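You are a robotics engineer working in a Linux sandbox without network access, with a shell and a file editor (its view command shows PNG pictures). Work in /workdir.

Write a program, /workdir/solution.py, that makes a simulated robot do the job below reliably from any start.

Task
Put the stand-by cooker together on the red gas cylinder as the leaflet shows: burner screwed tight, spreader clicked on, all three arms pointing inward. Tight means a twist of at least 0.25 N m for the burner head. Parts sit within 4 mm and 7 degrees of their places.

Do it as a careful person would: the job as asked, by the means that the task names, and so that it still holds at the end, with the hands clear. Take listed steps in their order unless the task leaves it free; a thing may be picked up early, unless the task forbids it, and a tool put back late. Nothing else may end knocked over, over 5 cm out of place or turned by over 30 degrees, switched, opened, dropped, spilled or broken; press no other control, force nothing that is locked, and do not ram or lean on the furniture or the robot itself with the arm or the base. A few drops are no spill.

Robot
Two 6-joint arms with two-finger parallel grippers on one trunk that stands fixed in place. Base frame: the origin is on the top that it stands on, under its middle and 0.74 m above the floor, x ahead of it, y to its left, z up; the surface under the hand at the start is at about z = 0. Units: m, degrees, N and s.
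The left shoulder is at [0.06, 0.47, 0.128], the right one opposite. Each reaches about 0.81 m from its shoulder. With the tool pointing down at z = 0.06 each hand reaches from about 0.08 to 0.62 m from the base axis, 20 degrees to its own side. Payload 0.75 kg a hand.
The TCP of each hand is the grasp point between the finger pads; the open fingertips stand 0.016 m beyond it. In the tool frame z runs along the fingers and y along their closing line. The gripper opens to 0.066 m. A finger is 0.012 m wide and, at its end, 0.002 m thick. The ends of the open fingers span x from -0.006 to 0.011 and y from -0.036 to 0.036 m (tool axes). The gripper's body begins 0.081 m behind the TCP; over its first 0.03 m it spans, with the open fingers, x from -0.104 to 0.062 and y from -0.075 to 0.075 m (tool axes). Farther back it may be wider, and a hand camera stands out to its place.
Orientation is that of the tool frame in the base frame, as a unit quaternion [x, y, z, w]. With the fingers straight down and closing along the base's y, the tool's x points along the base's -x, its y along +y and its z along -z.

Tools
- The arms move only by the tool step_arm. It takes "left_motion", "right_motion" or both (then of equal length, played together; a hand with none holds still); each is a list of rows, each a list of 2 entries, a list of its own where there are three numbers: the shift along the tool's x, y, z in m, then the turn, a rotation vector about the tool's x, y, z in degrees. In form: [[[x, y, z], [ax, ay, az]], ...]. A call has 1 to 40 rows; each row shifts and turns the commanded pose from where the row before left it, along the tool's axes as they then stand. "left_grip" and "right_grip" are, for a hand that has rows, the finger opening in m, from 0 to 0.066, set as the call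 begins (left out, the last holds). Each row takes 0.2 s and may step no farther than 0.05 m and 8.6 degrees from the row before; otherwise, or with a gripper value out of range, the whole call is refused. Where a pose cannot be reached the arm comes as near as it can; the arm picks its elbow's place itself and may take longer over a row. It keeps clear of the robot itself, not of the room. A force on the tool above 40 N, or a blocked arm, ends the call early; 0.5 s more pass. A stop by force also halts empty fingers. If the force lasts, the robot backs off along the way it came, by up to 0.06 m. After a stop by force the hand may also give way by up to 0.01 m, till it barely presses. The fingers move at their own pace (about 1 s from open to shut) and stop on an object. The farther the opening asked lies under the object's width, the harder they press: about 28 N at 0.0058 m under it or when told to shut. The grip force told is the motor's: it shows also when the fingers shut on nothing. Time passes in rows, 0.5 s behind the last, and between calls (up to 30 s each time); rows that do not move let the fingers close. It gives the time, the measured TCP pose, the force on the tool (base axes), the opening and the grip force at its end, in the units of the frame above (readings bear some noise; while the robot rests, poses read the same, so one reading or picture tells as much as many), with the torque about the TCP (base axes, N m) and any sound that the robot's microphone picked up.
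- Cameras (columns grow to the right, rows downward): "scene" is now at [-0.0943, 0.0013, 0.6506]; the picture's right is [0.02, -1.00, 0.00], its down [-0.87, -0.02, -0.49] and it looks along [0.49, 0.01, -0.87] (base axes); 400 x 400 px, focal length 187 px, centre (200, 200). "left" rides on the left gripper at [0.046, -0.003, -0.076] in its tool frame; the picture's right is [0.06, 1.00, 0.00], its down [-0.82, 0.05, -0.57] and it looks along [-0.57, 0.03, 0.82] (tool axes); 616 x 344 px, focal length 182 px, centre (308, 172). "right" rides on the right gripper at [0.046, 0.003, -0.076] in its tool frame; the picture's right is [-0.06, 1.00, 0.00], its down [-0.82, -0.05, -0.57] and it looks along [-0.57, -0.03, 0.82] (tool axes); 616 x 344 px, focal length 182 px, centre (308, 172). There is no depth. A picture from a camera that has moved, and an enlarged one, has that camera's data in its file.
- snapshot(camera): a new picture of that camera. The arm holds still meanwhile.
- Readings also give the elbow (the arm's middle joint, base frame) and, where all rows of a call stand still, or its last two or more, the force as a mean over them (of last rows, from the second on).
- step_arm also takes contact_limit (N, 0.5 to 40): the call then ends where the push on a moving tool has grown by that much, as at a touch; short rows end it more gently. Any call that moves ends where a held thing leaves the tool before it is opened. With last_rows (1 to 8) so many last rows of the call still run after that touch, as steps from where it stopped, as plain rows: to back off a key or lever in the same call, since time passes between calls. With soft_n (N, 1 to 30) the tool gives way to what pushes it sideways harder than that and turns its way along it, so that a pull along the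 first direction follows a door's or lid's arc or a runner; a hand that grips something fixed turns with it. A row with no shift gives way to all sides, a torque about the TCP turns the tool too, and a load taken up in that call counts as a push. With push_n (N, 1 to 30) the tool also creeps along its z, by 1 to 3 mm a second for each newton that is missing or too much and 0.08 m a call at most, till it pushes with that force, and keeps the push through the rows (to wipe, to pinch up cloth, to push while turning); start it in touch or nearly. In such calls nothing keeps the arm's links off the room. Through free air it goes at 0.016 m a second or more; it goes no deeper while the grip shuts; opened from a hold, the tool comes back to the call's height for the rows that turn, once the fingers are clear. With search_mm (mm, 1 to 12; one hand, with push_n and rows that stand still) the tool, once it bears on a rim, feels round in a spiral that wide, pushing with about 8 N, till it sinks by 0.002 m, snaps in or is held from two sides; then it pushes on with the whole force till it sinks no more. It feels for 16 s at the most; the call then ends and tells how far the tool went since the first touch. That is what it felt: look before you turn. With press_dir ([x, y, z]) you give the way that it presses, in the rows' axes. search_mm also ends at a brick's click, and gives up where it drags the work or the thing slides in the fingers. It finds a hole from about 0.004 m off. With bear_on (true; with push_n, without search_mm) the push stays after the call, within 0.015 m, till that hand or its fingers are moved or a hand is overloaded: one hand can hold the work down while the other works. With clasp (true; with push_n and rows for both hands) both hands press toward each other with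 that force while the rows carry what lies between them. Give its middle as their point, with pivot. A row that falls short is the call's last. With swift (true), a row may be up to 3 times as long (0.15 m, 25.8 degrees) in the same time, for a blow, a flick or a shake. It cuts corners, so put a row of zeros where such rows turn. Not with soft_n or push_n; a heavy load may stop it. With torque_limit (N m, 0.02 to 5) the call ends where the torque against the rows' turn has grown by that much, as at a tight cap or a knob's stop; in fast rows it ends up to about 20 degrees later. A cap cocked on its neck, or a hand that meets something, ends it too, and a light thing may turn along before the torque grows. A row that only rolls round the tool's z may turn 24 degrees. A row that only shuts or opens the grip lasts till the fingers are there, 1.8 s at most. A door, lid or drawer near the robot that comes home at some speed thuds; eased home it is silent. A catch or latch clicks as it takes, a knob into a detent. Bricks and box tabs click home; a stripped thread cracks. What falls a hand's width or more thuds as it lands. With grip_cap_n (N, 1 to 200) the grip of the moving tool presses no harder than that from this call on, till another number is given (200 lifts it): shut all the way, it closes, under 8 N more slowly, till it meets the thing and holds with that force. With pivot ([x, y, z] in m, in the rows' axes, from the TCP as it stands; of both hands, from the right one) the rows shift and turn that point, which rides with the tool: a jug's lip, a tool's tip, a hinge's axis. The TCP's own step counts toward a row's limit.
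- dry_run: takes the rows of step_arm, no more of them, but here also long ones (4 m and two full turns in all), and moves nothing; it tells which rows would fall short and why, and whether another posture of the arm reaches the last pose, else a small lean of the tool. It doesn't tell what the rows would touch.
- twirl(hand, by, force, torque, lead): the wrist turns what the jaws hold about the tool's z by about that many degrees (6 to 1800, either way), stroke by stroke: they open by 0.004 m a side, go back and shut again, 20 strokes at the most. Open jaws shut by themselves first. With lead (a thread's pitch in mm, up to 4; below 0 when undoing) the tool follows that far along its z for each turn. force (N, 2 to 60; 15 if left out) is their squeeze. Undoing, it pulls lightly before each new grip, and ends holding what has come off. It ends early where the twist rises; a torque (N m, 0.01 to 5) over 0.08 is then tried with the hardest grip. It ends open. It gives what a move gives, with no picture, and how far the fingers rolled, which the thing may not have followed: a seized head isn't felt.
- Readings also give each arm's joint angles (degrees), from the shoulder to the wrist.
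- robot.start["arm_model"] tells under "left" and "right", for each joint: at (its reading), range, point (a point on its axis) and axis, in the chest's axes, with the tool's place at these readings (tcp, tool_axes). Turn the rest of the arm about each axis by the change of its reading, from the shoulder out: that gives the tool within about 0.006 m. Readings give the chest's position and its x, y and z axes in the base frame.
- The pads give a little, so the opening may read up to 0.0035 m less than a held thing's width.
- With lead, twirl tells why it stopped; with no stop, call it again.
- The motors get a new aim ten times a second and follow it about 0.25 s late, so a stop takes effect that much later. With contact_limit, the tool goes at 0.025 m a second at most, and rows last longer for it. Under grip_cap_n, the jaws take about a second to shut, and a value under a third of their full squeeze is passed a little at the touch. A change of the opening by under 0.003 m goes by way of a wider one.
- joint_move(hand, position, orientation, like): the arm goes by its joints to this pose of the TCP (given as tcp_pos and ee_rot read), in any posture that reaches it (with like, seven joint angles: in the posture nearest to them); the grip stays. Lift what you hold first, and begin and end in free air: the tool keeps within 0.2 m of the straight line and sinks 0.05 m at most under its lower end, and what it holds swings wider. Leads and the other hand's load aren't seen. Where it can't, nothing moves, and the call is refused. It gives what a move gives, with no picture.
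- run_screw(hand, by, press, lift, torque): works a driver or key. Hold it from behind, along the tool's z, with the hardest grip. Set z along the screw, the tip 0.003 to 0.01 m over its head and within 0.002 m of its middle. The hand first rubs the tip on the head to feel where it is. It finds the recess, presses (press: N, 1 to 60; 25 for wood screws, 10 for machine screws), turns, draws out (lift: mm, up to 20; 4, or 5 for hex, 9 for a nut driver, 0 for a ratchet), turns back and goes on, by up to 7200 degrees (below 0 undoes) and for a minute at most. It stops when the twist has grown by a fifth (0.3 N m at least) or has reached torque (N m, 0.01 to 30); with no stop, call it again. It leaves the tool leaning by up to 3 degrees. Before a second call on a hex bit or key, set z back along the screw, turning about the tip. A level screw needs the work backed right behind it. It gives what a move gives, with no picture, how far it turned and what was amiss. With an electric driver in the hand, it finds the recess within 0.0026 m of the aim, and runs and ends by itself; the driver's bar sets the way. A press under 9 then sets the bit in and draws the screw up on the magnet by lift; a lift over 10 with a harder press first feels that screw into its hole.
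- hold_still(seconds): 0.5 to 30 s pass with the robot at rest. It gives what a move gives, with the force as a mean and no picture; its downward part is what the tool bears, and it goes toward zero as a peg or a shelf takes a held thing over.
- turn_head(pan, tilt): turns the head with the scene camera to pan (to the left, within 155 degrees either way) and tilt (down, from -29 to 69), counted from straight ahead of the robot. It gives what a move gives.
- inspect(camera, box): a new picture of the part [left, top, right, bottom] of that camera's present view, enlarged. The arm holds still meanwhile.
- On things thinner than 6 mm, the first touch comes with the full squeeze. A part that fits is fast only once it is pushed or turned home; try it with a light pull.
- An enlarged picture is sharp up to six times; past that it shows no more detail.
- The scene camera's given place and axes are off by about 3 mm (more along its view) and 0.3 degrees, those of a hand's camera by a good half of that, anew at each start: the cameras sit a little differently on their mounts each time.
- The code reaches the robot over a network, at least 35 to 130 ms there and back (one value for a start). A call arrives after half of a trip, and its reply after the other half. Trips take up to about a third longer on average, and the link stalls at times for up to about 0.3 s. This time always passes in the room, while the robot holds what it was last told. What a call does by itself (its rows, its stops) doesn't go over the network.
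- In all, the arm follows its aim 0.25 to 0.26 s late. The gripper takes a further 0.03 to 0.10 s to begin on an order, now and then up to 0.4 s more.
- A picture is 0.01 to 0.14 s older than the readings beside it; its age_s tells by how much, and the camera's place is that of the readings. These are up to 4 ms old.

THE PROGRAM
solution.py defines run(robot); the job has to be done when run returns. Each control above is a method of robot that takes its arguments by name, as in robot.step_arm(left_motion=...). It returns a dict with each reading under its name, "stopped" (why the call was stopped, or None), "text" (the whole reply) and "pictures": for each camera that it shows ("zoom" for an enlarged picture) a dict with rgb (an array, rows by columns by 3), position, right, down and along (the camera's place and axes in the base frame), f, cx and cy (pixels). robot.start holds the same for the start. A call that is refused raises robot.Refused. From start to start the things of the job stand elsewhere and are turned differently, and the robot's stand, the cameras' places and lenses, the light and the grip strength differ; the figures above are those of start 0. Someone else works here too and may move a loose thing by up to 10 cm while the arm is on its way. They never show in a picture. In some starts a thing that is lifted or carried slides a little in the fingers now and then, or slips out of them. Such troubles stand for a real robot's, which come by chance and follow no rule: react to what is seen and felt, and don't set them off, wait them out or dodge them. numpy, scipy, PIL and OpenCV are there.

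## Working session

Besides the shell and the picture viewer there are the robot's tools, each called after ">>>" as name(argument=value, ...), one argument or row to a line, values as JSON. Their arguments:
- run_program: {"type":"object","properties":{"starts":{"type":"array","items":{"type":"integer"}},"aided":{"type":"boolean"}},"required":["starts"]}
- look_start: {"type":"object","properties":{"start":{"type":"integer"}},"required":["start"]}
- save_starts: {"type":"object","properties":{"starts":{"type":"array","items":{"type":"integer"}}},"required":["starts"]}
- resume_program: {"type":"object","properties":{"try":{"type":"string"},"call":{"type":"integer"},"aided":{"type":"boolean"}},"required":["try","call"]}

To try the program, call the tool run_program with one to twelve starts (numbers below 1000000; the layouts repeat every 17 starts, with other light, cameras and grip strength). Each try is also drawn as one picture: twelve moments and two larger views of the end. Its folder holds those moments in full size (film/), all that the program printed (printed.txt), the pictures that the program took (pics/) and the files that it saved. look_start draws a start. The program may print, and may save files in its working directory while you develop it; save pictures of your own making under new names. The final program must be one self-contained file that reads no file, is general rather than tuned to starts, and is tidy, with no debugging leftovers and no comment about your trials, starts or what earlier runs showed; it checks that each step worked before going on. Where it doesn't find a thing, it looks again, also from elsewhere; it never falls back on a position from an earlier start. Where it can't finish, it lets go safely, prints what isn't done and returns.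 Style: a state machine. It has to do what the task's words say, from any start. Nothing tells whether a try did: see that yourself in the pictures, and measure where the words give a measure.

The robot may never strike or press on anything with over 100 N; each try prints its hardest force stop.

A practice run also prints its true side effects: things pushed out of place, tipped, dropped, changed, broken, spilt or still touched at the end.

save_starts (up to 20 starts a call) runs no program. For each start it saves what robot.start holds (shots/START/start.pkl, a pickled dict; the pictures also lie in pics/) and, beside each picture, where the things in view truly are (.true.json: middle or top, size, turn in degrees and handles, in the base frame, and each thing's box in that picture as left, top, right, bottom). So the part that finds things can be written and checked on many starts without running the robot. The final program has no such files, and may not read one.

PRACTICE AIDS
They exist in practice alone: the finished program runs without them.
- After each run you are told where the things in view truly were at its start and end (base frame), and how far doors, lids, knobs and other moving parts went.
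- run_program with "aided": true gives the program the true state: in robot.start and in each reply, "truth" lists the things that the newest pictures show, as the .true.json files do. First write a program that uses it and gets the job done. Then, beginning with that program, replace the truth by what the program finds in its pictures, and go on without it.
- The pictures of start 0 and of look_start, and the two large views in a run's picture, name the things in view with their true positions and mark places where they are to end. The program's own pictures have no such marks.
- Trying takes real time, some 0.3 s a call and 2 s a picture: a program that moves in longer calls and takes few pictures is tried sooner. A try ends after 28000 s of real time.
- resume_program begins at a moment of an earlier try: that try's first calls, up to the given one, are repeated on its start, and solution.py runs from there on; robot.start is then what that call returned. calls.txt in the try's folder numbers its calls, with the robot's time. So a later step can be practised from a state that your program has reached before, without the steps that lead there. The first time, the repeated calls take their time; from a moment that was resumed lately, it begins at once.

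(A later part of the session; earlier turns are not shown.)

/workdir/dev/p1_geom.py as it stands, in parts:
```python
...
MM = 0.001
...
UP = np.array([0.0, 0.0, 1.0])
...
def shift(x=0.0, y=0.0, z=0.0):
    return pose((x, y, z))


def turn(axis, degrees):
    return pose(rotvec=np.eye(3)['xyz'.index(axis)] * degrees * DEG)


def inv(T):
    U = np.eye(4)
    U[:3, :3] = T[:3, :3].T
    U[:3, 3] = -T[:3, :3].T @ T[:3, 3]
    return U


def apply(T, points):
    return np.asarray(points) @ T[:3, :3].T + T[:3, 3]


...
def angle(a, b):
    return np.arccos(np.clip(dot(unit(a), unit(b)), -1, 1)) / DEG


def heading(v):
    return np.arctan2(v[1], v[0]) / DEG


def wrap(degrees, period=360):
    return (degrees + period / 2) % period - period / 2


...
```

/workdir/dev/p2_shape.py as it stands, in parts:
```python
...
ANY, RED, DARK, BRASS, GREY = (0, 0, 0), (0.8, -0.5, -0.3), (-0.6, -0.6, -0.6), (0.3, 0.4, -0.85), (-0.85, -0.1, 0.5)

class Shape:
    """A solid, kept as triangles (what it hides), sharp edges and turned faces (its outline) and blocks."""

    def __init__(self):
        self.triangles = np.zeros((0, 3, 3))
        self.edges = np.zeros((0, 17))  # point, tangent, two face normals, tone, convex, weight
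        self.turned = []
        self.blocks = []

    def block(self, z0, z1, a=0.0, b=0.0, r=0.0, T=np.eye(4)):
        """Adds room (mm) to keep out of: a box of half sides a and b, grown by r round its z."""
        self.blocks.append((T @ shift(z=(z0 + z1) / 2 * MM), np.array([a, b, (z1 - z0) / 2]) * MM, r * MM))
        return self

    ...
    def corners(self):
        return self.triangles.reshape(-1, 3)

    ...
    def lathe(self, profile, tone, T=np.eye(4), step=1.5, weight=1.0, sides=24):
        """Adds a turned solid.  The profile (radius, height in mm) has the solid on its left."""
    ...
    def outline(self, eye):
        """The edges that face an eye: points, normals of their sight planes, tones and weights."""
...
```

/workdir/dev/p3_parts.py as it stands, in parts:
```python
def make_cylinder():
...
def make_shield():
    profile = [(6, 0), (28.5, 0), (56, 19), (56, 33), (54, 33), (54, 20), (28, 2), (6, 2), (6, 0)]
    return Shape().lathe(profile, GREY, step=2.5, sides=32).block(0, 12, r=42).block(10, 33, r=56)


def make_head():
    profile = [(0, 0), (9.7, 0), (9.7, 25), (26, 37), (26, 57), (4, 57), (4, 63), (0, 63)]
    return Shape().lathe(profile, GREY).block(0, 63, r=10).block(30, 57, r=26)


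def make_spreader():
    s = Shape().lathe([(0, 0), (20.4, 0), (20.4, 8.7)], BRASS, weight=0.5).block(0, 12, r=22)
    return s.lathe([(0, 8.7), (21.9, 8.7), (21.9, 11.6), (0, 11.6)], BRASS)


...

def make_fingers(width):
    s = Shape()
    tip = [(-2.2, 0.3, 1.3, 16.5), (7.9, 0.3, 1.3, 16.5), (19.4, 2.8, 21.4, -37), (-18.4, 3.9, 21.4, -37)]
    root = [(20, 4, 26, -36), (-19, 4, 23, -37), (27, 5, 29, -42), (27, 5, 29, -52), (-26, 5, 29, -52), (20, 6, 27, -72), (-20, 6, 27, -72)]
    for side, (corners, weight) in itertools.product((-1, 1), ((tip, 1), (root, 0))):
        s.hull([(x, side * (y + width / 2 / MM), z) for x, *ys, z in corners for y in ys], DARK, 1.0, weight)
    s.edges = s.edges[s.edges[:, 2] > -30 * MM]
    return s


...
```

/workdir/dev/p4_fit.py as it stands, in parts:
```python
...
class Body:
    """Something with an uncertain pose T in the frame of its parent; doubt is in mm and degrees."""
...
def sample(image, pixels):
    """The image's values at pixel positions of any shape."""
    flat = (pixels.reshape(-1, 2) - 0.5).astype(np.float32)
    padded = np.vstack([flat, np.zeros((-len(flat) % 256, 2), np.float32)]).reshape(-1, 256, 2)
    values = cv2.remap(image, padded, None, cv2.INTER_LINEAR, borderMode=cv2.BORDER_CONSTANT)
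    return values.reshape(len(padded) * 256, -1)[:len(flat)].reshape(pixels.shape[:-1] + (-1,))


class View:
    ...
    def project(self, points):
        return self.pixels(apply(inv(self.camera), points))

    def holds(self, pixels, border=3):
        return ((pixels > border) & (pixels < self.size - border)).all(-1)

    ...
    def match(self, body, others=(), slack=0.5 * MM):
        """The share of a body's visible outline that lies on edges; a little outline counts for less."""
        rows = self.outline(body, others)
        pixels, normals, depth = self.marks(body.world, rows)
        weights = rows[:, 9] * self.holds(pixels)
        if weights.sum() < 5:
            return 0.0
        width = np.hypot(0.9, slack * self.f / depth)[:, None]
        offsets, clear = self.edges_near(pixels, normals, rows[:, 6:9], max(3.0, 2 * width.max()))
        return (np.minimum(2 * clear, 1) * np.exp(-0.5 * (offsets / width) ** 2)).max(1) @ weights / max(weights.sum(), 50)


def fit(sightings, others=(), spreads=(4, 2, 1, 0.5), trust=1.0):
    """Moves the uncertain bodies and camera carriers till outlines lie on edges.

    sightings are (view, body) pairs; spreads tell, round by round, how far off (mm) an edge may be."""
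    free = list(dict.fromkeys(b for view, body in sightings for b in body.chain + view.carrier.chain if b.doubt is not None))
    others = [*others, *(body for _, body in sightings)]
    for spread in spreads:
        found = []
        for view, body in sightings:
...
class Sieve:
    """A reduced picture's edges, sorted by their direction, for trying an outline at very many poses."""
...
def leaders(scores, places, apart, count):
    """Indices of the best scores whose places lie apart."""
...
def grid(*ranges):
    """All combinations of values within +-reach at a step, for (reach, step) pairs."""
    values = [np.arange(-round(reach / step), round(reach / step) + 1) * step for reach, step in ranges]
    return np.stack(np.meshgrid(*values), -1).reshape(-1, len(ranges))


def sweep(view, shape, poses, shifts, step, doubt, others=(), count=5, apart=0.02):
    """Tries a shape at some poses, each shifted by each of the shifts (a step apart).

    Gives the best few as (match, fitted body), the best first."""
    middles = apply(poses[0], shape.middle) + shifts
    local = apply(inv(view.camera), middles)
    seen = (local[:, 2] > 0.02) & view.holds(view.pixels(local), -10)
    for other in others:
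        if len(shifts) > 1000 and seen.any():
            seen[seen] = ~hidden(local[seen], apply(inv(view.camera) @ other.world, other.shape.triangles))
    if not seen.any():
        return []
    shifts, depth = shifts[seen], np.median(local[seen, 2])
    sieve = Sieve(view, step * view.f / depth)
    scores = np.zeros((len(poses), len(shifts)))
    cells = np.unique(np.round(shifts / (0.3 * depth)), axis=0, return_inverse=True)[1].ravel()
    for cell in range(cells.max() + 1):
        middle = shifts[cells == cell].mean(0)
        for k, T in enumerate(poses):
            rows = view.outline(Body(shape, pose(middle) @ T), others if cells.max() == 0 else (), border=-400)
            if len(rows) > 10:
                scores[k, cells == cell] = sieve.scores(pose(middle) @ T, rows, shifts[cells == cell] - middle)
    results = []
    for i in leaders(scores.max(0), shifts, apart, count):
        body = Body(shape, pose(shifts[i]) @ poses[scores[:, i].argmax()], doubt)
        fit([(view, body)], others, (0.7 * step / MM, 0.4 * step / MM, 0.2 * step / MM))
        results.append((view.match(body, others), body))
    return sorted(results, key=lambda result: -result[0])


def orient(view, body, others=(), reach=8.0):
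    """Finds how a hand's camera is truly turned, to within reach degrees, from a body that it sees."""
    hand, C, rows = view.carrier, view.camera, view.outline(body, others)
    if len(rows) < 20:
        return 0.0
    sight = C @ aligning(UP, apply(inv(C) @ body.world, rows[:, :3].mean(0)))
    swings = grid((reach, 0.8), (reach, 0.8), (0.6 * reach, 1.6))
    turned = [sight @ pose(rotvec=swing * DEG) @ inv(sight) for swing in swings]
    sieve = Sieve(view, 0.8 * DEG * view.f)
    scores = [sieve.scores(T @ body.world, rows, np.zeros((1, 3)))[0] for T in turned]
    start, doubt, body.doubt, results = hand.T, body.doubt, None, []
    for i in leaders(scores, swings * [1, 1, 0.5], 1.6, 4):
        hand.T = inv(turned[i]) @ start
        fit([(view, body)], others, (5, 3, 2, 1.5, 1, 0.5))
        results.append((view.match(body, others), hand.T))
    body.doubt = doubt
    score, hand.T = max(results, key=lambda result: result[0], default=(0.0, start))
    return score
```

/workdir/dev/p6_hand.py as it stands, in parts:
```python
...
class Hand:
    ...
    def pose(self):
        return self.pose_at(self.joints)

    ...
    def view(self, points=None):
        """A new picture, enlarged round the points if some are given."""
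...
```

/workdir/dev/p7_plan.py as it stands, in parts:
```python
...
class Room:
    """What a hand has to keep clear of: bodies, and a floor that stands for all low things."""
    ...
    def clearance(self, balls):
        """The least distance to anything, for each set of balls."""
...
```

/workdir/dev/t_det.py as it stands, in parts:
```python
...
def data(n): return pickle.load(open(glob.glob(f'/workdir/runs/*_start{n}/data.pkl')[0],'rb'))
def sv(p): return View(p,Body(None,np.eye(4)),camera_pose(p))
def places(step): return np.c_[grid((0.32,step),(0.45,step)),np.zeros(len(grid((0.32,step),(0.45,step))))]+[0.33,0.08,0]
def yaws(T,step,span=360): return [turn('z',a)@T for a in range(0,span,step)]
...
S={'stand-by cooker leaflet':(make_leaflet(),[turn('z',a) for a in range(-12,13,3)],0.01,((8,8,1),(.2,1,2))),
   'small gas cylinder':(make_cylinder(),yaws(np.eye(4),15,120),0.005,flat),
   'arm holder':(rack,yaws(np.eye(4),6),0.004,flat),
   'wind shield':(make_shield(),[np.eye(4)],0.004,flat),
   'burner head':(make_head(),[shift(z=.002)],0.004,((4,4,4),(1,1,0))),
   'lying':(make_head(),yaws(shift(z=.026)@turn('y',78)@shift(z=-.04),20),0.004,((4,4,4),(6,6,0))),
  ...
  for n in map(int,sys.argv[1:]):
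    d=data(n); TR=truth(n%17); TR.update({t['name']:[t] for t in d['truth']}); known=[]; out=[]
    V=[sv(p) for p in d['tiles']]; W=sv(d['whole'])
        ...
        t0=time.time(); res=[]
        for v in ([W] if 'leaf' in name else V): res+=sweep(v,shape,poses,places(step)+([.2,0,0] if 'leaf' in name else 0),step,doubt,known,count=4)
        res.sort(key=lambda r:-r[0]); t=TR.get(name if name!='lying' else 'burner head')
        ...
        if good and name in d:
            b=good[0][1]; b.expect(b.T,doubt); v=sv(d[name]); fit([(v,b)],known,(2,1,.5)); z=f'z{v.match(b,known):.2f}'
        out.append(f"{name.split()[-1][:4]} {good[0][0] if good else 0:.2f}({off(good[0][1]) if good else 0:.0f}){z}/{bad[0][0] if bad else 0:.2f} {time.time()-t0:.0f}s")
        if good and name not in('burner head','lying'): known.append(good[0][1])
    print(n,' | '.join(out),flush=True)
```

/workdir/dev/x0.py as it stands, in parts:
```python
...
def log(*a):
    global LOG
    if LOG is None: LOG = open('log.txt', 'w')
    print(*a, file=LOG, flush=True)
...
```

View /tmp/g.png

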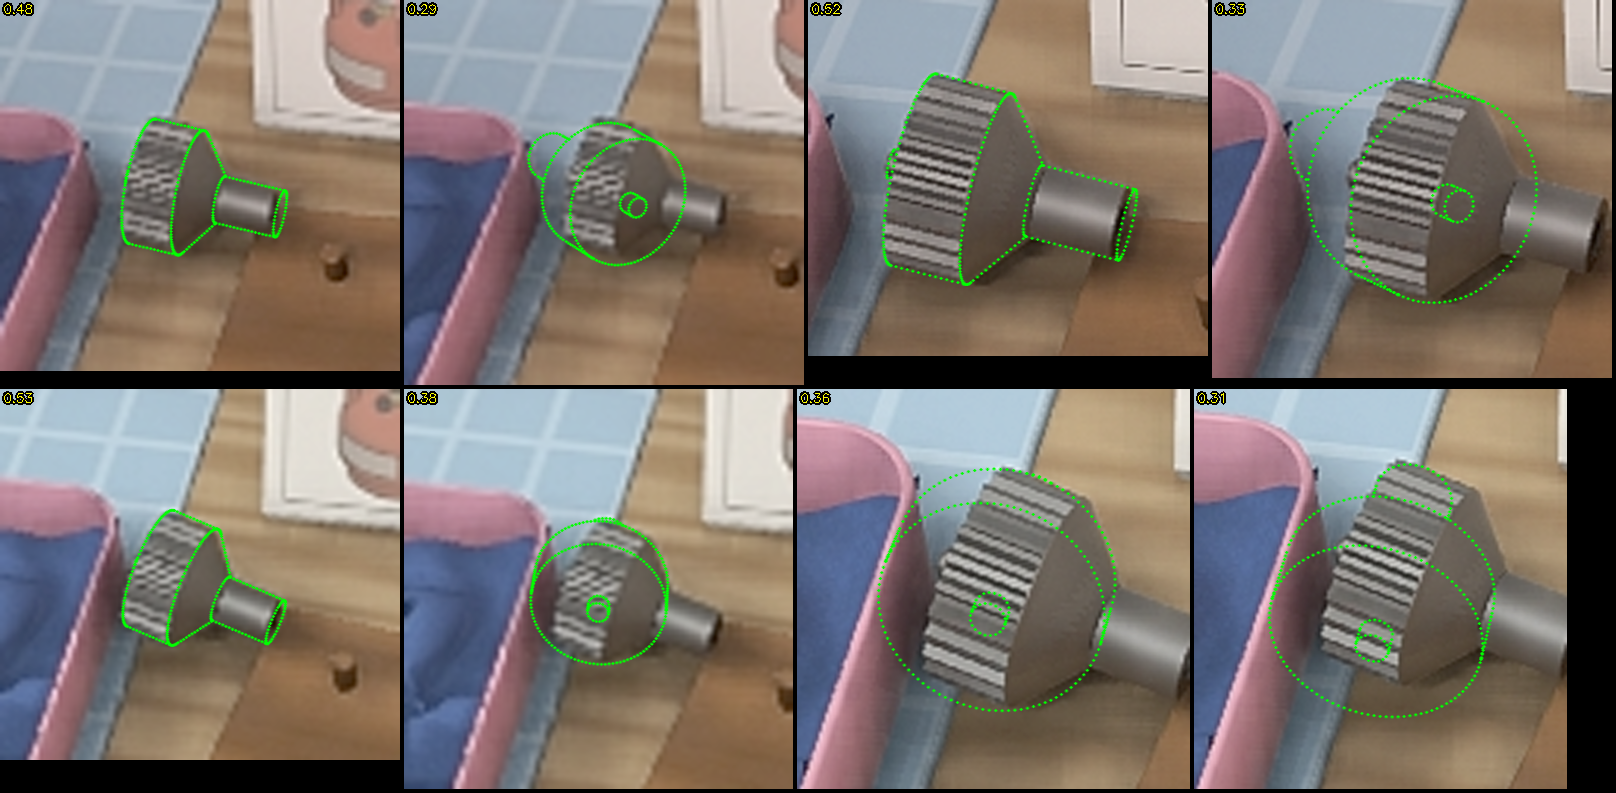

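```bash
cd /workdir/dev; python3 - <<'EOF'
s=open('p4_fit.py').read()
a=s.index('def sweep(view'); b=s.index('def orient(')
s=s[:a]+'''def sweep(view, shape, poses, shifts, step, doubt, others=(), count=6):
    """Tries a shape at some poses, each shifted by each of the shifts (a step apart).

    Gives the best few as (likeness, fitted body), the best first."""
    local = apply(inv(view.camera) @ pose(apply(poses[0], shape.middle)), shifts)
    seen = (local[:, 2] > 0.02) & view.holds(view.pixels(local), -10)
    if not seen.any():
        return []
    shifts, local, depth = shifts[seen], local[seen], np.median(local[seen, 2])
    sieve = Sieve(view, step * view.f / depth)
    scores = np.zeros((len(poses), len(shifts)))
    cells = np.unique(np.round((shifts - shifts.mean(0)) / (0.3 * depth)), axis=0, return_inverse=True)[1].ravel()
    for cell in range(cells.max() + 1):
        middle = shifts[cells == cell].mean(0)
        for k, T in enumerate(poses):
            rows = view.outline(Body(shape, pose(middle) @ T), () if cells.any() else others, -400 if cells.any() else -40)
            if len(rows) > 10:
                scores[k, cells == cell] = sieve.scores(pose(middle) @ T, rows, shifts[cells == cell] - middle)
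    if shape.hue:
        tint = cv2.GaussianBlur(sieve.view.tint(shape.hue), (0, 0), 0.01 * sieve.view.f / depth)
        scores *= 0.4 + sample(tint, sieve.view.pixels(local))[:, 0]
    k, i = np.unravel_index(np.argsort(-scores, axis=None)[:4000], scores.shape)
    marks = np.array([apply(T, shape.middle + 0.02 * np.eye(3)) for T in poses])[k] + shifts[i, None]
    results = []
    for j in leaders(scores[k, i], marks.reshape(len(k), -1), 3.5 * step, count):
        body = Body(shape, pose(shifts[i[j]]) @ poses[k[j]], doubt)
        fit([(view, body)], others, (0.7 * step / MM, 0.4 * step / MM, 0.2 * step / MM))
        results.append((view.likeness(body, others), body))
    return sorted(results, key=lambda result: -result[0])


'''+s[b:]
s=s.replace('''def fit(sightings''','''    def tint(self, hue):
        """How well each pixel has a hue."""
        red, green, blue = np.moveaxis(np.log(cv2.GaussianBlur(self.rgb, (0, 0), 1).astype(np.float32) + 8), 2, 0)
        return np.prod([np.clip(0.5 + np.minimum(value - low, high - value) / 0.12, 0, 1)
                        for value, (low, high) in zip((red - green, green - blue), hue)], axis=0)

    def likeness(self, body, others=()):
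        """The match of a body's outline, weighed by how its hue stands out from what is round it."""
        match = self.match(body, others)
        if not body.shape.hue or not match:
            return match
        middle, masks = body.shape.middle, np.zeros((3, *self.rgb.shape[:2]), np.uint8)
        for mask, scale in zip(masks, (0.9, 1.15, 1.5)):
            pixels = self.project(apply(body.world, middle + scale * (body.shape.corners - middle)))
            cv2.fillConvexPoly(mask, cv2.convexHull(np.clip(pixels, -5000, 5000).astype(np.int32)), 1)
        for other in others:
            local = apply(inv(self.camera) @ other.world, other.shape.triangles)
            nearer = (local[:, :, 2].min(1) > 0.005) & (local[:, :, 2].max(1) < apply(inv(self.camera) @ body.world, middle)[2])
            for triangle in self.pixels(local[nearer]).astype(np.int32):
                for mask in masks:
                    cv2.fillConvexPoly(mask, triangle, 0)
        tint = self.tint(body.shape.hue)
        inside, outside = ((tint * mask).sum() / (mask.sum() + 20) for mask in (masks[0], masks[2] > masks[1]))
        return match * (0.5 + 0.7 * min(inside, 0.7) / 0.7 - 0.4 * outside)


def fit(sightings''').replace("max(weights.sum(), 50)\n\n\n    def tint","max(weights.sum(), 50)\n\n    def tint")
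open('p4_fit.py','w').write(s)
s=open('p2_shape.py').read()
s=s.replace('''

class Shape:''','''# Hues, as the ranges of log(red / green) and log(green / blue).
GREY_HUE, BRASS_HUE = ((-0.2, 0.25), (-0.15, 0.19)), ((0.0, 0.5), (0.45, 2.0))


class Shape:''').replace('''    def __init__(self):
        self.triangles''','''    def __init__(self, hue=None):
        self.hue = hue
        self.triangles''')
open('p2_shape.py','w').write(s)
s=open('p3_parts.py').read()
s=s.replace("Shape().lathe(profile, GREY","Shape(GREY_HUE).lathe(profile, GREY").replace("s = Shape().lathe([(0, 0), (20.4","s = Shape(BRASS_HUE).lathe([(0, 0), (20.4")
s=s.replace("def make_fingers",'''def make_stand():
    """The robot's own fixed parts: the head's pole and the arms' bases."""
    s = Shape().block(0, 700, r=30).block(0, 70, r=50)
    for y in (-0.47, 0.47):
        s.block(0, 150, r=60, T=shift(0.06, y)).block(0, 20, r=95, T=shift(0.06, y))
    return s


def make_fingers''')
open('p3_parts.py','w').write(s)
s=open('t_det.py').read()
s=s.replace("known=[]; out=[]","known=[Body(make_stand(),np.eye(4))]; out=[]")
s=s.replace("for v in ([W] if 'leaf' in name else V): res+=sweep(v,shape,poses,places(step)+([.2,0,0] if 'leaf' in name else 0),step,doubt,known,count=4)",
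"P=places(step)+([.2,0,0] if 'leaf' in name else 0); P=P[Room(known,-1).clearance(np.c_[P+[0,0,.015],np.zeros(len(P))][:,None])>0.015]\n        for v in ([W] if 'leaf' in name else V): res+=sweep(v,shape,poses,P,step,doubt,known)")
s=s.replace("<15]","<20]").replace(">=15]",">=20]").replace("v.match(b,known)","v.likeness(b,known)").replace("if good and name not in('burner head','lying'): known.append(good[0][1])","if name not in('burner head','lying','flame spreader'): known.append(res[0][1])")
s=s.replace("yaws(np.eye(4),6),0.004","yaws(np.eye(4),8),0.005")
open('t_det.py','w').write(s)
EOF
export OMP_NUM_THREADS=1; python3 t_det.py 170 171 172 173 174 175 176 177 178 > /tmp/o1.txt 2>&1 & python3 t_det.py 179 180 181 182 183 184 185 186 > /tmp/o2.txt 2>&1; wait; cat /tmp/o1.txt /tmp/o2.txt | cut -c1-260
```

```text
170 leaf 0.00(0)/0.76 0s | cyli 0.48(2)z0.44/0.28 2s | hold 0.74(3)/0.55 5s | shie 0.76(1)z0.86/0.23 1s | head 0.81(4)z0.71/0.26 1s | lyin 0.65(5)/0.62 2s | spre 1.00(3)z1.00/0.00 1s
171 leaf 0.67(19)/0.66 0s | cyli 0.56(1)z0.69/0.32 2s | hold 0.77(5)/0.52 5s | shie 0.72(5)z0.67/0.33 1s | head 0.85(3)z0.64/0.27 1s | lyin 0.60(17)/0.51 2s | spre 0.88(4)z0.93/0.24 1s
172 leaf 0.70(5)/0.60 0s | cyli 0.62(4)z0.77/0.30 2s | hold 0.81(7)/0.55 5s | shie 0.76(9)z0.65/0.28 1s | head 0.00(0)/0.34 1s | lyin 0.32(11)/0.34 2s | spre 1.01(7)z1.03/0.28 1s
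173 leaf 0.77(12)/0.56 0s | cyli 0.62(5)z0.73/0.31 2s | hold 0.77(3)/0.54 5s | shie 0.73(3)z0.69/0.00 1s | head 0.35(18)z0.34/0.31 1s | lyin 0.58(8)/0.46 2s | spre 0.98(8)z0.91/0.00 1s
174 leaf 0.00(0)/0.73 0s | cyli 0.66(4)z0.76/0.27 2s | hold 0.72(6)/0.46 5s | shie 0.64(3)z0.59/0.23 1s | head 0.92(9)z0.80/0.32 1s | lyin 0.66(4)/0.68 2s | spre 1.02(4)z1.00/0.00 1s
175 leaf 0.00(0)/0.73 0s | cyli 0.65(3)z0.73/0.29 2s | hold 0.76(1)/0.51 5s | shie 0.76(2)z0.73/0.22 1s | head 0.67(8)z0.67/0.31 1s | lyin 0.44(14)/0.60 2s | spre 0.89(6)z0.89/0.37 1s
176 leaf 0.73(4)/0.55 0s | cyli 0.57(3)z0.73/0.26 2s | hold 0.70(2)/0.47 5s | shie 0.77(3)z0.78/0.00 1s | head 0.70(1)z0.69/0.28 1s | lyin 0.59(3)/0.55 2s | spre 1.04(3)z0.95/0.00 1s
177 leaf 0.75(7)/0.58 0s | cyli 0.61(4)z0.73/0.28 2s | hold 0.73(4)/0.53 5s | shie 0.73(3)z0.71/0.29 1s | head 0.71(4)z0.65/0.29 1s | lyin 0.58(20)/0.64 2s | spre 0.98(4)z0.91/0.28 1s
178 leaf 0.00(0)/0.74 0s | cyli 0.42(1)z0.44/0.27 2s | hold 0.79(4)/0.35 5s | shie 0.74(4)z0.79/0.00 1s | head 0.80(2)z0.75/0.35 1s | lyin 0.57(6)/0.68 2s | spre 0.99(4)z0.99/0.00 1s
179 leaf 0.00(0)/0.65 0s | cyli 0.56(6)z0.72/0.31 2s | hold 0.70(3)/0.43 6s | shie 0.58(6)z0.48/0.37 1s | head 0.95(8)z0.90/0.29 1s | lyin 0.88(9)/0.80 2s | spre 0.94(3)z0.91/0.00 1s
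180 leaf 0.74(18)/0.61 0s | cyli 0.60(12)z0.79/0.25 2s | hold 0.80(10)/0.54 5s | shie 0.65(8)z0.58/0.35 1s | head 0.75(14)z0.76/0.36 1s | lyin 0.59(14)/0.64 2s | spre 0.00(0)/0.31 1s
181 leaf 0.00(0)/0.75 0s | cyli 0.60(2)z0.70/0.25 2s | hold 0.77(2)/0.55 5s | shie 0.67(2)z0.69/0.24 1s | head 0.90(6)z0.77/0.28 1s | lyin 0.67(3)/0.67 2s | spre 0.00(0)/0.24 1s
182 leaf 0.72(5)/0.61 0s | cyli 0.63(4)z0.73/0.36 2s | hold 0.75(1)/0.51 5s | shie 0.69(2)z0.59/0.33 1s | head 0.78(5)z0.77/0.29 1s | lyin 0.67(20)/0.64 2s | spre 0.97(3)z0.96/0.00 1s
183 leaf 0.00(0)/0.68 0s | cyli 0.60(6)z0.74/0.29 2s | hold 0.75(4)/0.51 5s | shie 0.77(2)z0.81/0.00 1s | head 0.75(9)z0.73/0.29 1s | lyin 0.61(9)/0.68 2s | spre 0.98(5)z0.94/0.27 1s
184 leaf 0.70(6)/0.52 0s | cyli 0.64(6)z0.74/0.31 2s | hold 0.73(5)/0.49 5s | shie 0.64(5)z0.57/0.33 1s | head 0.94(5)z0.76/0.38 1s | lyin 0.59(12)/0.51 2s | spre 0.91(8)z0.91/0.28 1s
185 leaf 0.75(9)/0.62 0s | cyli 0.61(8)z0.71/0.23 2s | hold 0.72(4)/0.50 5s | shie 0.69(5)z0.71/0.31 1s | head 0.67(10)z0.64/0.34 1s | lyin 0.44(4)/0.51 2s | spre 0.84(7)z0.90/0.26 1s
186 leaf 0.00(0)/0.74 0s | cyli 0.67(2)z0.75/0.27 2s | hold 0.76(3)/0.51 5s | shie 0.74(2)z0.81/0.40 1s | head 0.78(5)z0.69/0.31 1s | lyin 0.56(2)/0.61 2s | spre 0.99(1)z0.97/0.00 1s
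```

```bash
cd /workdir/dev; python3 - <<'EOF'
s=open('p4_fit.py').read()
s=s.replace("marks = np.array([apply(T, shape.middle + 0.02 * np.eye(3)) for T in poses])[k] + shifts[i, None]","marks = np.array([apply(T, shape.middle + np.diag(shape.corners.max(0) - shape.middle)) for T in poses])[k] + shifts[i, None]")
s=s.replace("3.5 * step, count)","5 * step, count)")
open('p4_fit.py','w').write(s)
EOF
cat > t_det4.py <<'EOF'
from t_det import *
S['burner head']=(make_head(),[shift(z=.002)]+yaws(shift(z=.026)@turn('y',78)@shift(z=-.04),12),0.004,((4,4,4),(5,5,0)))
S['small gas cylinder']=(make_cylinder(),yaws(np.eye(4),4,120),0,flat)
S['arm holder']=(rack,yaws(np.eye(4),5),0,flat)
for n in map(int,sys.argv[1:]):
    d=data(n); o=[]; known=[]
    for name in ('small gas cylinder','arm holder','wind shield','burner head','flame spreader'):
        if name not in d: continue
        t0=time.time()
        t=[t for t in d['truth'] if t['name']==name][0]; shape,poses,step,doubt=S[name]; v=sv(d[name])
        R=sweep(v,shape,poses,np.c_[grid((.024,.002),(.024,.002)),np.zeros(625)]+[*t['centre'][:2],0],0.0025,doubt,known,count=6); m,b=R[0]; known.append(b)
        e={'small gas cylinder':wrap(heading(b.T[:3,0])-t['yaw']-90,120),'arm holder':wrap(heading(b.T[:3,0])-t['yaw']-180)}.get(name,angle(b.T[:3,2],UP)-t['tilt'])
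        o.append(f'{name[:5]} {m:.2f}/{R[1][0]:.2f} e{e:.1f} z{b.T[2,3]*1000:.0f} {time.time()-t0:.0f}s')
    print(n,' | '.join(o),flush=True)
EOF
export OMP_NUM_THREADS=1; python3 t_det4.py 170 171 172 173 174 175 176 177 178 > /tmp/o1.txt 2>&1 & python3 t_det4.py 179 180 181 182 183 184 185 186 > /tmp/o2.txt 2>&1; wait; cat /tmp/o1.txt /tmp/o2.txt | cut -c1-260
```

```text
170 small 0.75/0.75 e0.4 z0 1s | wind  0.87/0.64 e0.5 z0 0s | burne 0.74/0.55 e0.7 z-1 0s | flame 1.00/0.99 e0.9 z6 0s
171 small 0.67/0.67 e0.6 z-8 1s | wind  0.67/0.58 e0.4 z-0 0s | burne 0.64/0.44 e2.5 z-9 0s | flame 0.92/0.73 e1.3 z-0 0s
172 small 0.75/0.42 e0.3 z-8 1s | wind  0.71/0.51 e0.8 z-0 0s | burne 0.58/0.37 e-0.8 z10 1s | flame 1.03/1.02 e3.5 z-4 0s
173 small 0.72/0.48 e0.1 z-2 1s | wind  0.72/0.71 e0.3 z-1 0s | burne 0.64/0.40 e0.4 z13 0s | flame 0.94/0.94 e0.6 z5 0s
174 small 0.76/0.76 e0.0 z-3 1s | wind  0.65/0.56 e0.4 z0 0s | burne 0.80/0.62 e0.5 z-4 0s | flame 1.00/1.00 e1.1 z5 0s
175 small 0.72/0.46 e0.1 z-5 1s | wind  0.78/0.73 e0.3 z0 0s | burne 0.67/0.52 e1.0 z-1 1s | flame 0.91/0.86 e4.0 z3 0s
176 small 0.72/0.72 e0.1 z-6 1s | wind  0.78/0.54 e0.3 z-0 0s | burne 0.68/0.51 e3.0 z-0 1s | flame 0.96/0.95 e1.8 z2 0s
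177 small 0.72/0.58 e-0.0 z-6 1s | wind  0.74/0.59 e0.3 z-0 0s | burne 0.66/0.56 e1.1 z-3 0s | flame 0.92/0.91 e2.7 z5 0s
178 small 0.73/0.73 e0.4 z-4 1s | wind  0.80/0.77 e0.2 z0 0s | burne 0.73/0.56 e0.9 z-4 1s | flame 0.98/0.98 e0.4 z1 0s
179 small 0.69/0.38 e0.2 z-11 1s | wind  0.56/0.47 e0.4 z-0 0s | burne 0.89/0.74 e1.2 z-11 0s | flame 0.90/0.90 e1.8 z1 0s
180 small 0.78/0.57 e0.2 z-3 1s | wind  0.58/0.53 e0.2 z-1 0s | burne 0.75/0.56 e0.9 z-4 1s | flame 0.40/0.00 e5.8 z6 0s
181 small 0.70/0.70 e0.2 z-4 1s | wind  0.70/0.69 e0.4 z-0 0s | burne 0.78/0.59 e0.4 z-5 0s | flame 0.12/0.01 e0.9 z3 0s
182 small 0.72/0.72 e-0.4 z-8 1s | wind  0.61/0.59 e0.4 z-0 0s | burne 0.76/0.54 e0.9 z-9 0s | flame 0.94/0.68 e1.1 z-2 0s
183 small 0.74/0.74 e0.1 z-4 1s | wind  0.80/0.51 e0.4 z-0 0s | burne 0.73/0.59 e0.6 z-5 0s | flame 0.94/0.79 e2.3 z4 0s
184 small 0.74/0.47 e0.1 z-7 1s | wind  0.57/0.57 e0.2 z-0 0s | burne 0.77/0.29 e2.3 z-6 0s | flame 0.92/0.74 e1.8 z2 0s
185 small 0.71/0.70 e0.6 z-6 1s | wind  0.74/0.73 e0.5 z-0 0s | burne 0.64/0.50 e0.7 z-6 0s | flame 0.91/0.91 e2.4 z2 0s
186 small 0.74/0.74 e0.1 z-3 1s | wind  0.84/0.83 e0.5 z-0 0s | burne 0.69/0.51 e0.9 z-5 0s | flame 0.97/0.97 e0.9 z1 0s
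```

```bash
cd /workdir/runs; grep -n -A40 "spreader_lifted" 010_start15/log.txt | cut -c1-250 | head -48; grep -n -E "^(tight|roll)" 010_start15/log.txt | tail -22 | cut -c1-330; head -c 1500 010_start15/calls.txt
```

```text
84:  fit spreader_lifted [  -0.45    0.12   18.03    0.47 -179.58    0.12] moved [-0.04  0.14 -0.2   0.26  0.14 -0.  ] [[0.9, 125.1]]
85-t=388.1 p=[276.83 251.26  69.01] F=[1.0, -0.2, -6.3] M=[-0.08, -0.12, -0.02] w=0.0423 g=30.4  []
86-  fit over [  -0.54   -0.04   18.11    0.48 -179.88   -0.86] moved [ 0.05 -0.02 -0.28 -0.36 -0.16 -0.  ] [[0.77, 124.0], [0.86, 79.0]]
87-  fit over [226.65  71.58   1.46   0.02  -0.25  -0.71] moved [ 0.65  0.58  1.46  0.02 -0.25 -0.71] [[0.4, 178.7], [0.75, 87.8]]
88-  fit over [  0.76  -0.02 158.47   0.15  -0.08  -0.  ] moved [0. 0. 0. 0. 0. 0.] [[0.69, 196.6], [0.83, 105.6]]
89-  fit over [  0.06   0.18 161.01  -0.08   0.01  -0.  ] moved [ 0.06  0.18  1.01 -0.08  0.01 -0.  ] [[0.44, 105.4], [0.62, 105.4]]
90-   step [3.05 1.88 3.45] [-0.3, -0.1, -0.3] 
91-   step [-2.05  2.07 -4.35] [1.3, -3.0, 3.2] 
92-   step [-0.09  1.2   1.36] [3.0, -8.2, 4.1] 
93-   step [0.12 1.99 8.59] [3.5, -9.2, 2.5] 
94-   step [-0.51 -1.19 -1.61] [-1.8, 4.4, -3.5] 
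95-   step [0.8  0.35 2.04] [3.5, -10.9, 4.2] 
96-  fit hover [ -0.53   0.01  18.17  -0.47 179.97   0.86] moved [ 0.05  0.03 -0.34 -0.36 -0.31 -0.  ] [[0.76, 124.0], [0.82, 99.0]]
97-  fit hover [226.86  71.37   1.65  -0.13  -0.34  -0.62] moved [ 0.86  0.37  1.65 -0.13 -0.34 -0.62] [[0.54, 96.6], [0.69, 27.1]]
98-  fit hover [  0.76  -0.02 158.47   0.15  -0.08  -0.  ] moved [0. 0. 0. 0. 0. 0.] [[0.67, 202.4], [0.83, 101.2]]
99-  fit hover [  0.04   0.25 161.36  -0.11   0.    -0.  ] moved [ 0.04  0.25  1.36 -0.11  0.   -0.  ] [[0.59, 96.8], [0.72, 96.8]]
100-settle 1.416242179497203
101-search t=428.6 p=[225.35  72.87 238.94] F=[1.7, 3.4, 6.2] M=[-0.21, 0.11, 0.0] w=0.0423 g=30.6  ['the left tool went since the first touch: [-0.0006, 0.0001, -0.0009]'] foot [  0.59  -0.19 219.17]
102-[{'name': 'flame spreader', 'centre': [0.226, 0.072, 0.226], 'size': [0.044, 0.043, 0.012], 'yaw': 89.0, 'tilt': 1, 'foot_top_z': [0.219, 0.232]}]
103-push t=431.2 p=[225.34  72.99 238.93] F=[2.9, 1.4, 28.0] M=[0.43, 0.39, -0.02] w=0.0423 g=30.8  ['heard: snap'] foot [  0.7  -0.5 219.2]
104-[{'name': 'flame spreader', 'centre': [0.226, 0.072, 0.226], 'size': [0.044, 0.043, 0.012], 'yaw': 89.0, 'tilt': 1, 'foot_top_z': [0.219, 0.232]}]
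105-[{'name': 'flame spreader', 'centre': [0.226, 0.071, 0.225], 'size': [0.044, 0.043, 0.012], 'yaw': 92.0, 'tilt': 0, 'foot_top_z': [0.219, 0.231]}]
1 3.4 s step_arm
2 6.3 s step_arm
3 7.5 s turn_head
4 7.6 s snapshot
5 10.6 s step_arm
6 12.0 s step_arm
7 12.1 s snapshot
8 14.9 s step_arm
9 16.2 s step_arm
10 16.3 s snapshot
11 20.9 s step_arm
12 22.3 s step_arm
13 22.3 s snapshot
14 25.5 s step_arm
15 26.9 s step_arm
16 27.0 s snapshot
17 28.5 s snapshot
18 28.5 s snapshot
19 30.5 s step_arm
20 33.7 s step_arm
21 35.1 s step_arm
22 35.1 s snapshot
23 35.2 s inspect
24 36.7 s step_arm
25 38.1 s step_arm
26 38.1 s inspect
27 39.4 s step_arm
28 40.5 s step_arm
29 41.7 s step_arm
30 43.1 s step_arm
31 43.2 s inspect
32 44.5 s step_arm
33 45.9 s step_arm
34 45.9 s inspect
35 47.8 s step_arm
36 49.1 s step_arm
37 49.2 s inspect
38 51.2 s step_arm
39 53.4 s step_arm
40 53.5 s snapshot
41 54.9 s step_arm
42 54.9 s snapshot
43 55.0 s inspect
44 56.4 s step_arm
45 57.6 s step_arm
46 58.8 s step_arm
47 59.9 s step_arm
48 61.1 s step_arm
49 62.5 s step_arm
50 62.5 s snapshot
51 62.6 s inspect
52 64.0 s step_arm
53 65.2 s step_arm
54 66.3 s step_arm
55 67.5 s step_arm
56 68.7 s step_arm
57 69.9 s step_arm
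58 71.0 s step_arm
59 72.4 s step_arm
60 72.5 s snapshot
61 72.6 s inspect
62 73.9 s step_arm
63 75.1 s step_arm
64 76.3 s step_arm
65 77.5 s step_arm
66 78.4 s step_arm
67 80.2 s step_arm
68 81.6 s step_arm
69 81.6 s snapshot
70 81.7 s inspect
71 82.0 s snapshot
72 82.1 s snapshot
73 82.2 s snapshot
74 85.0 s step_arm
75 86.6 s step_arm
76 88.1 s step_arm
77 88.2 s snapshot
78 88.2 s inspect
79 89.7 s step_arm
80 91.1 s step_arm
81
```

```bash
cd /workdir/runs; grep -l "^tight" */log.txt; for f in 009_start15 011_start15; do echo $f; grep -E "^(tight|roll|push|foot|\[\{)" $f/log.txt | tail -32 | cut -c1-250; done; grep -E "^(roll|tight|torq)" 010_start15/log.txt | tail -5; sed -n 60,78p 010_start15/log.txt | cut -c1-300
```

```text
011_start15/log.txt
009_start15
[{'name': 'small gas cylinder', 'centre': [0.227, 0.068, 0.089], 'size': [0.177, 0.177, 0.178], 'yaw': -91.0, 'tilt': 0, 'foot_top_z': [0.0, 0.178]}, {'name': 'wind shield', 'centre': [0.102, 0.261, 0.017], 'size': [0.112, 0.112, 0.033], 'yaw': -86.0
push t=125.0 p=[241.53  75.29 234.25] F=[2.8, -3.0, 14.4] M=[0.23, 0.26, 0.02] w=0.0508 g=31.1  [] foot [ -1.72  -3.02 180.09]
[{'name': 'burner head', 'centre': [0.24, 0.073, 0.208], 'size': [0.052, 0.051, 0.063], 'yaw': 29.0, 'tilt': 7, 'foot_top_z': [0.174, 0.243]}]
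[{'name': 'burner head', 'centre': [0.038, -0.08, 0.022], 'size': [0.052, 0.051, 0.063], 'yaw': -158.0, 'tilt': 65, 'foot_top_z': [-0.02, 0.063]}]
[{'name': 'burner head', 'centre': [0.026, -0.085, 0.022], 'size': [0.052, 0.051, 0.063], 'yaw': -159.0, 'tilt': 65, 'foot_top_z': [-0.022, 0.065]}] [{'name': 'small gas cylinder', 'centre': [0.227, 0.068, 0.089], 'size': [0.177, 0.177, 0.178], 'yaw'
[{'name': 'burner head', 'centre': [0.026, -0.085, 0.022], 'size': [0.052, 0.051, 0.063], 'yaw': -159.0, 'tilt': 65, 'foot_top_z': [-0.022, 0.065]}] [{'name': 'small gas cylinder', 'centre': [0.227, 0.068, 0.089], 'size': [0.177, 0.177, 0.178], 'yaw'
[{'name': 'burner head', 'centre': [0.026, -0.085, 0.022], 'size': [0.052, 0.051, 0.063], 'yaw': -159.0, 'tilt': 65, 'foot_top_z': [-0.022, 0.065]}] [{'name': 'small gas cylinder', 'centre': [0.227, 0.068, 0.089], 'size': [0.177, 0.177, 0.178], 'yaw'
011_start15
roll 239.5 t=192.3 p=[221.95  70.44 213.51] F=[0.6, -2.9, -1.1] M=[0.61, 0.16, 0.07] w=0.0507 g=30.9  []
roll 299.4 t=193.9 p=[220.59  69.24 213.5 ] F=[-1.8, 0.5, -5.7] M=[0.25, -0.27, 0.03] w=0.0506 g=30.3  []
roll 59.6 t=204.6 p=[219.19  71.11 213.37] F=[1.2, -6.0, 0.0] M=[0.45, 0.06, 0.06] w=0.0504 g=30.5  []
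roll 119.5 t=205.9 p=[218.84  71.64 213.06] F=[-0.2, -1.3, -0.8] M=[0.38, -0.34, 0.06] w=0.0504 g=30.9  []
roll 179.4 t=207.4 p=[219.36  71.32 212.86] F=[1.1, -4.0, 0.2] M=[-0.12, -0.49, 0.04] w=0.0504 g=30.8  []
roll 239.3 t=208.9 p=[219.33  70.78 212.66] F=[-0.8, -0.9, 0.1] M=[-0.26, -0.24, 0.05] w=0.0504 g=31.5  []
roll 299.4 t=210.3 p=[218.98  70.26 212.35] F=[-0.2, -3.0, 0.4] M=[0.38, -0.39, 0.06] w=0.0504 g=30.4  []
roll 58.4 t=222.9 p=[218.9   71.66 211.12] F=[0.0, 1.4, 3.3] M=[0.46, 0.29, 0.03] w=0.0511 g=30.8  []
roll 118.5 t=224.3 p=[219.26  71.59 210.6 ] F=[-3.2, 3.6, 0.1] M=[0.16, -0.18, 0.02] w=0.0511 g=31.1  []
roll 178.6 t=225.7 p=[219.58  71.08 210.4 ] F=[-0.6, 0.5, 1.1] M=[-0.1, 0.09, 0.04] w=0.0511 g=30.2  []
roll 238.4 t=227.3 p=[219.25  70.33 210.12] F=[-2.5, 4.3, 0.8] M=[0.31, 0.19, 0.02] w=0.0511 g=30.4  []
roll 274.1 t=228.7 p=[220.3   70.43 210.03] F=[-1.5, 5.7, -7.2] M=[-0.71, -0.08, -0.29] w=0.0509 g=29.0 stopped in row 4 (left hand): the torque grew by the amount asked; the commanded pose is now the measured one ['stopped in row 4 (left hand): the 
tight 273.86 276.1 t=230.1 p=[220.3   70.43 210.03] F=[0.2, 1.9, -1.8] M=[-0.6, 0.12, 0.01] w=0.0509 g=28.9  [] 
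tight 274.33 278.1 t=231.5 p=[220.3   70.43 210.03] F=[1.1, -4.2, 1.3] M=[0.26, -0.08, 0.3] w=0.0509 g=29.4  [] [([0.219, 0.072, 0.192], 6.0), ([0.219, 0.072, 0.089], -97.0), ([0.219, 0.071, 0.175], -86.0)]
tight 275.92 280.1 t=232.9 p=[220.28  70.32 210.02] F=[1.3, -5.5, 1.4] M=[0.44, -0.06, 0.38] w=0.0509 g=28.8  [] 
tight 277.32 282.1 t=234.4 p=[220.36  70.2  210.03] F=[1.7, -5.9, 0.8] M=[0.42, -0.05, 0.43] w=0.0506 g=28.8  [] [([0.219, 0.072, 0.192], 3.0), ([0.219, 0.072, 0.089], -97.0), ([0.219, 0.071, 0.175], -86.0)]
tight 279.26 284.1 t=235.8 p=[220.65  70.08 210.04] F=[-0.1, -1.0, -2.2] M=[0.21, -0.12, 0.42] w=0.0506 g=28.2  [] 
tight 281.32 286.1 t=237.2 p=[220.42  69.97 210.04] F=[-0.9, 1.9, -4.5] M=[-0.36, -0.14, 0.44] w=0.0505 g=28.5  [] [([0.219, 0.072, 0.192], 2.0), ([0.219, 0.072, 0.089], -97.0), ([0.219, 0.071, 0.175], -86.0)]
tight 282.93 288.1 t=238.7 p=[220.2   70.06 210.04] F=[-0.1, -2.0, 1.2] M=[0.03, 0.21, 0.48] w=0.0504 g=27.9  [] 
tight 284.27 290.1 t=240.1 p=[220.38  69.96 210.02] F=[-0.3, -2.5, 1.0] M=[0.2, 0.13, 0.56] w=0.0504 g=28.3  [] [([0.219, 0.072, 0.192], 0.0), ([0.219, 0.072, 0.089], -97.0), ([0.219, 0.071, 0.175], -86.0)]
tight 286.77 292.1 t=241.5 p=[219.95  70.24 210.03] F=[-0.7, -0.9, 0.6] M=[0.02, 0.11, 0.51] w=0.0504 g=27.4  [] 
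tight 288.2 294.1 t=242.9 p=[220.14  70.13 209.93] F=[0.6, -3.9, 4.4] M=[0.29, 0.08, 0.61] w=0.0504 g=28.1  [] [([0.218, 0.072, 0.192], -2.0), ([0.218, 0.072, 0.089], -98.0), ([0.219, 0.071, 0.175], -86.0)]
tight 290.0 296.1 t=244.3 p=[220.42  69.92 209.93] F=[1.6, -6.5, 4.2] M=[0.34, -0.1, 0.69] w=0.0504 g=27.8  [] 
tight 291.21 298.1 t=245.7 p=[220.3   69.92 209.94] F=[0.9, -2.6, 1.5] M=[-0.02, 0.17, 0.7] w=0.0504 g=27.8  [] [([0.218, 0.072, 0.192], -4.0), ([0.218, 0.072, 0.089], -98.0), ([0.219, 0.071, 0.175], -86.0)]
tight 294.04 300.1 t=247.2 p=[219.97  70.4  209.82] F=[-0.6, -2.6, 1.4] M=[-0.02, 0.19, 0.67] w=0.0504 g=28.1  [] 
tight 295.14 302.1 t=248.5 p=[220.15  70.3  209.84] F=[0.6, -4.6, 5.1] M=[0.25, 0.07, 0.8] w=0.0504 g=27.8  [] [([0.218, 0.073, 0.192], -7.0), ([0.218, 0.073, 0.089], -100.0), ([0.219, 0.072, 0.175], -88.0)]
foot [  1.     0.07 218.3 ]
push 10 t=303.9 p=[219.74  67.04 237.19] F=[2.2, -5.7, 11.6] M=[0.26, 0.12, 0.02] w=0.0421 g=30.9  [] foot [  1.08   0.08 218.  ]
push 14 t=305.6 p=[219.53  67.13 236.61] F=[2.7, -7.5, 16.4] M=[0.3, 0.58, -0.06] w=0.0421 g=31.2  ['heard: snap'] foot [  0.94  -0.14 217.34]
push 18 t=307.4 p=[219.51  67.34 236.71] F=[2.8, -5.6, 21.6] M=[0.32, 0.69, -0.11] w=0.0421 g=31.0  [] foot [  1.01  -0.19 217.35]
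push 22 t=309.2 p=[219.5   67.45 236.69] F=[1.8, -5.5, 26.5] M=[0.33, 0.8, -0.05] w=0.0421 g=30.9  [] foot [  1.09  -0.22 217.29]
[{'name': 'flame spreader', 'centre': [0.218, 0.073, 0.223], 'size': [0.044, 0.043, 0.012], 'yaw': 80.0, 'tilt': 0, 'foot_top_z': [0.217, 0.229]}]
  fit hover [226.8   68.55   0.93   0.06  -0.22  -1.28] moved [-0.21  0.55  0.93  0.06 -0.22 -0.28] [[0.74, 71.5]]
  fit hover [  0.76  -0.02 158.47   0.15  -0.08  -0.  ] moved [0. 0. 0. 0. 0. 0.] [[0.67, 178.0]]
settle 1.4425500218921554
search t=142.6 p=[225.76  72.96 220.82] F=[0.2, -4.9, 8.5] M=[0.32, -0.35, 0.05] w=0.0507 g=29.8  ['the left tool went since the first touch: [-0.0003, 0.0039, -0.0009]'] foot [  0.9    3.02 166.69]
[{'name': 'burner head', 'centre': [0.226, 0.072, 0.199], 'size': [0.052, 0.051, 0.063], 'yaw': 30.0, 'tilt': 0, 'foot_top_z': [0.167, 0.23]}]
  fit pushed [  -0.06   -0.31   51.6     0.14 -178.87   -0.92] moved [-0.47  0.17  0.7   0.2   1.41 -0.  ] [[0.55, 185.6], [0.6, 164.6]]
  fit pushed [226.67  70.08   0.86   0.22  -0.17  -1.2 ] moved [-0.37  2.08  0.86  0.22 -0.17 -0.2 ] [[0.51, 37.0], [0.0, 0.0]]
  fit pushed [  0.76  -0.02 158.47   0.15  -0.08  -0.  ] moved [0. 0. 0. 0. 0. 0.] [[0.53, 186.2], [0.77, 65.4]]
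t=146.2 p=[225.27  73.16 220.83] F=[-1.2, 4.3, -3.1] M=[-0.12, -0.17, 0.01] w=0.0662 g=0.0  []
[{'name': 'burner head', 'centre': [0.226, 0.072, 0.199], 'size': [0.052, 0.051, 0.063], 'yaw': 30.0, 'tilt': 0, 'foot_top_z': [0.167, 0.23]}]
twirl t=234.2 p=[226.62  70.62 212.89] F=[0.1, -0.2, -3.0] M=[-0.19, -0.03, -0.02] w=0.0659 g=0.1  ['fingers rolled: 463.0', 'strokes: 9'] [  1.23   2.97 160.46]
[{'name': 'burner head', 'centre': [0.226, 0.072, 0.197], 'size': [0.052, 0.051, 0.063], 'yaw': -67.0, 'tilt': 0, 'foot_top_z': [0.165, 0.228]}] [{'name': 'small gas cylinder', 'centre': [0.226, 0.072, 0.089], 'size': [0.177, 0.177, 0.178], 'yaw': -90.0, 'tilt': 0, 'foot_top_z': [0.0, 0.178]}] [{'na
twirl t=295.8 p=[226.96  69.98 200.27] F=[-0.9, 2.0, -1.9] M=[-0.19, 0.06, -0.03] w=0.0659 g=0.0  ['fingers rolled: 213.0', 'strokes: 4'] [  1.61   2.58 147.85]
[{'name': 'burner head', 'centre': [0.226, 0.072, 0.196], 'size': [0.052, 0.051, 0.063], 'yaw': 86.0, 'tilt': 0, 'foot_top_z': [0.164, 0.227]}] [{'name': 'small gas cylinder', 'centre': [0.226, 0.072, 0.089], 'size': [0.177, 0.177, 0.178], 'yaw': -90.0, 'tilt': 0, 'foot_top_z': [0.0, 0.178]}] [{'nam
twirl t=361.5 p=[224.65  68.39 207.51] F=[-0.8, 0.5, -2.6] M=[-0.21, -0.01, -0.03] w=0.0659 g=0.0 the force on the tool changed by as much as was asked; the commanded pose is now the measured one ['stopped: the force on the tool changed by as much as was asked; the commanded pose is now the measured
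[{'name': 'burner head', 'centre': [0.226, 0.071, 0.195], 'size': [0.052, 0.051, 0.063], 'yaw': -162.0, 'tilt': 0, 'foot_top_z': [0.163, 0.226]}] [{'name': 'small gas cylinder', 'centre': [0.226, 0.071, 0.089], 'size': [0.177, 0.177, 0.178], 'yaw': -90.0, 'tilt': 0, 'foot_top_z': [0.0, 0.178]}] [{'n
  fit spreader [280.23 245.43   9.55  -0.01  -0.07 -45.92] moved [ 2.65  1.93  1.55  0.02 -0.07  0.  ] [[0.92, 119.5], [0.92, 119.5]]
  fit spreader_near [280.19 245.41   9.82  -0.02  -0.11 -45.92] moved [-0.01 -0.04  0.27  0.01 -0.04  0.  ] [[0.94, 118.9]]
   step [ 0.94 -4.78  2.28] [0.2, -1.0, 4.0] 
```

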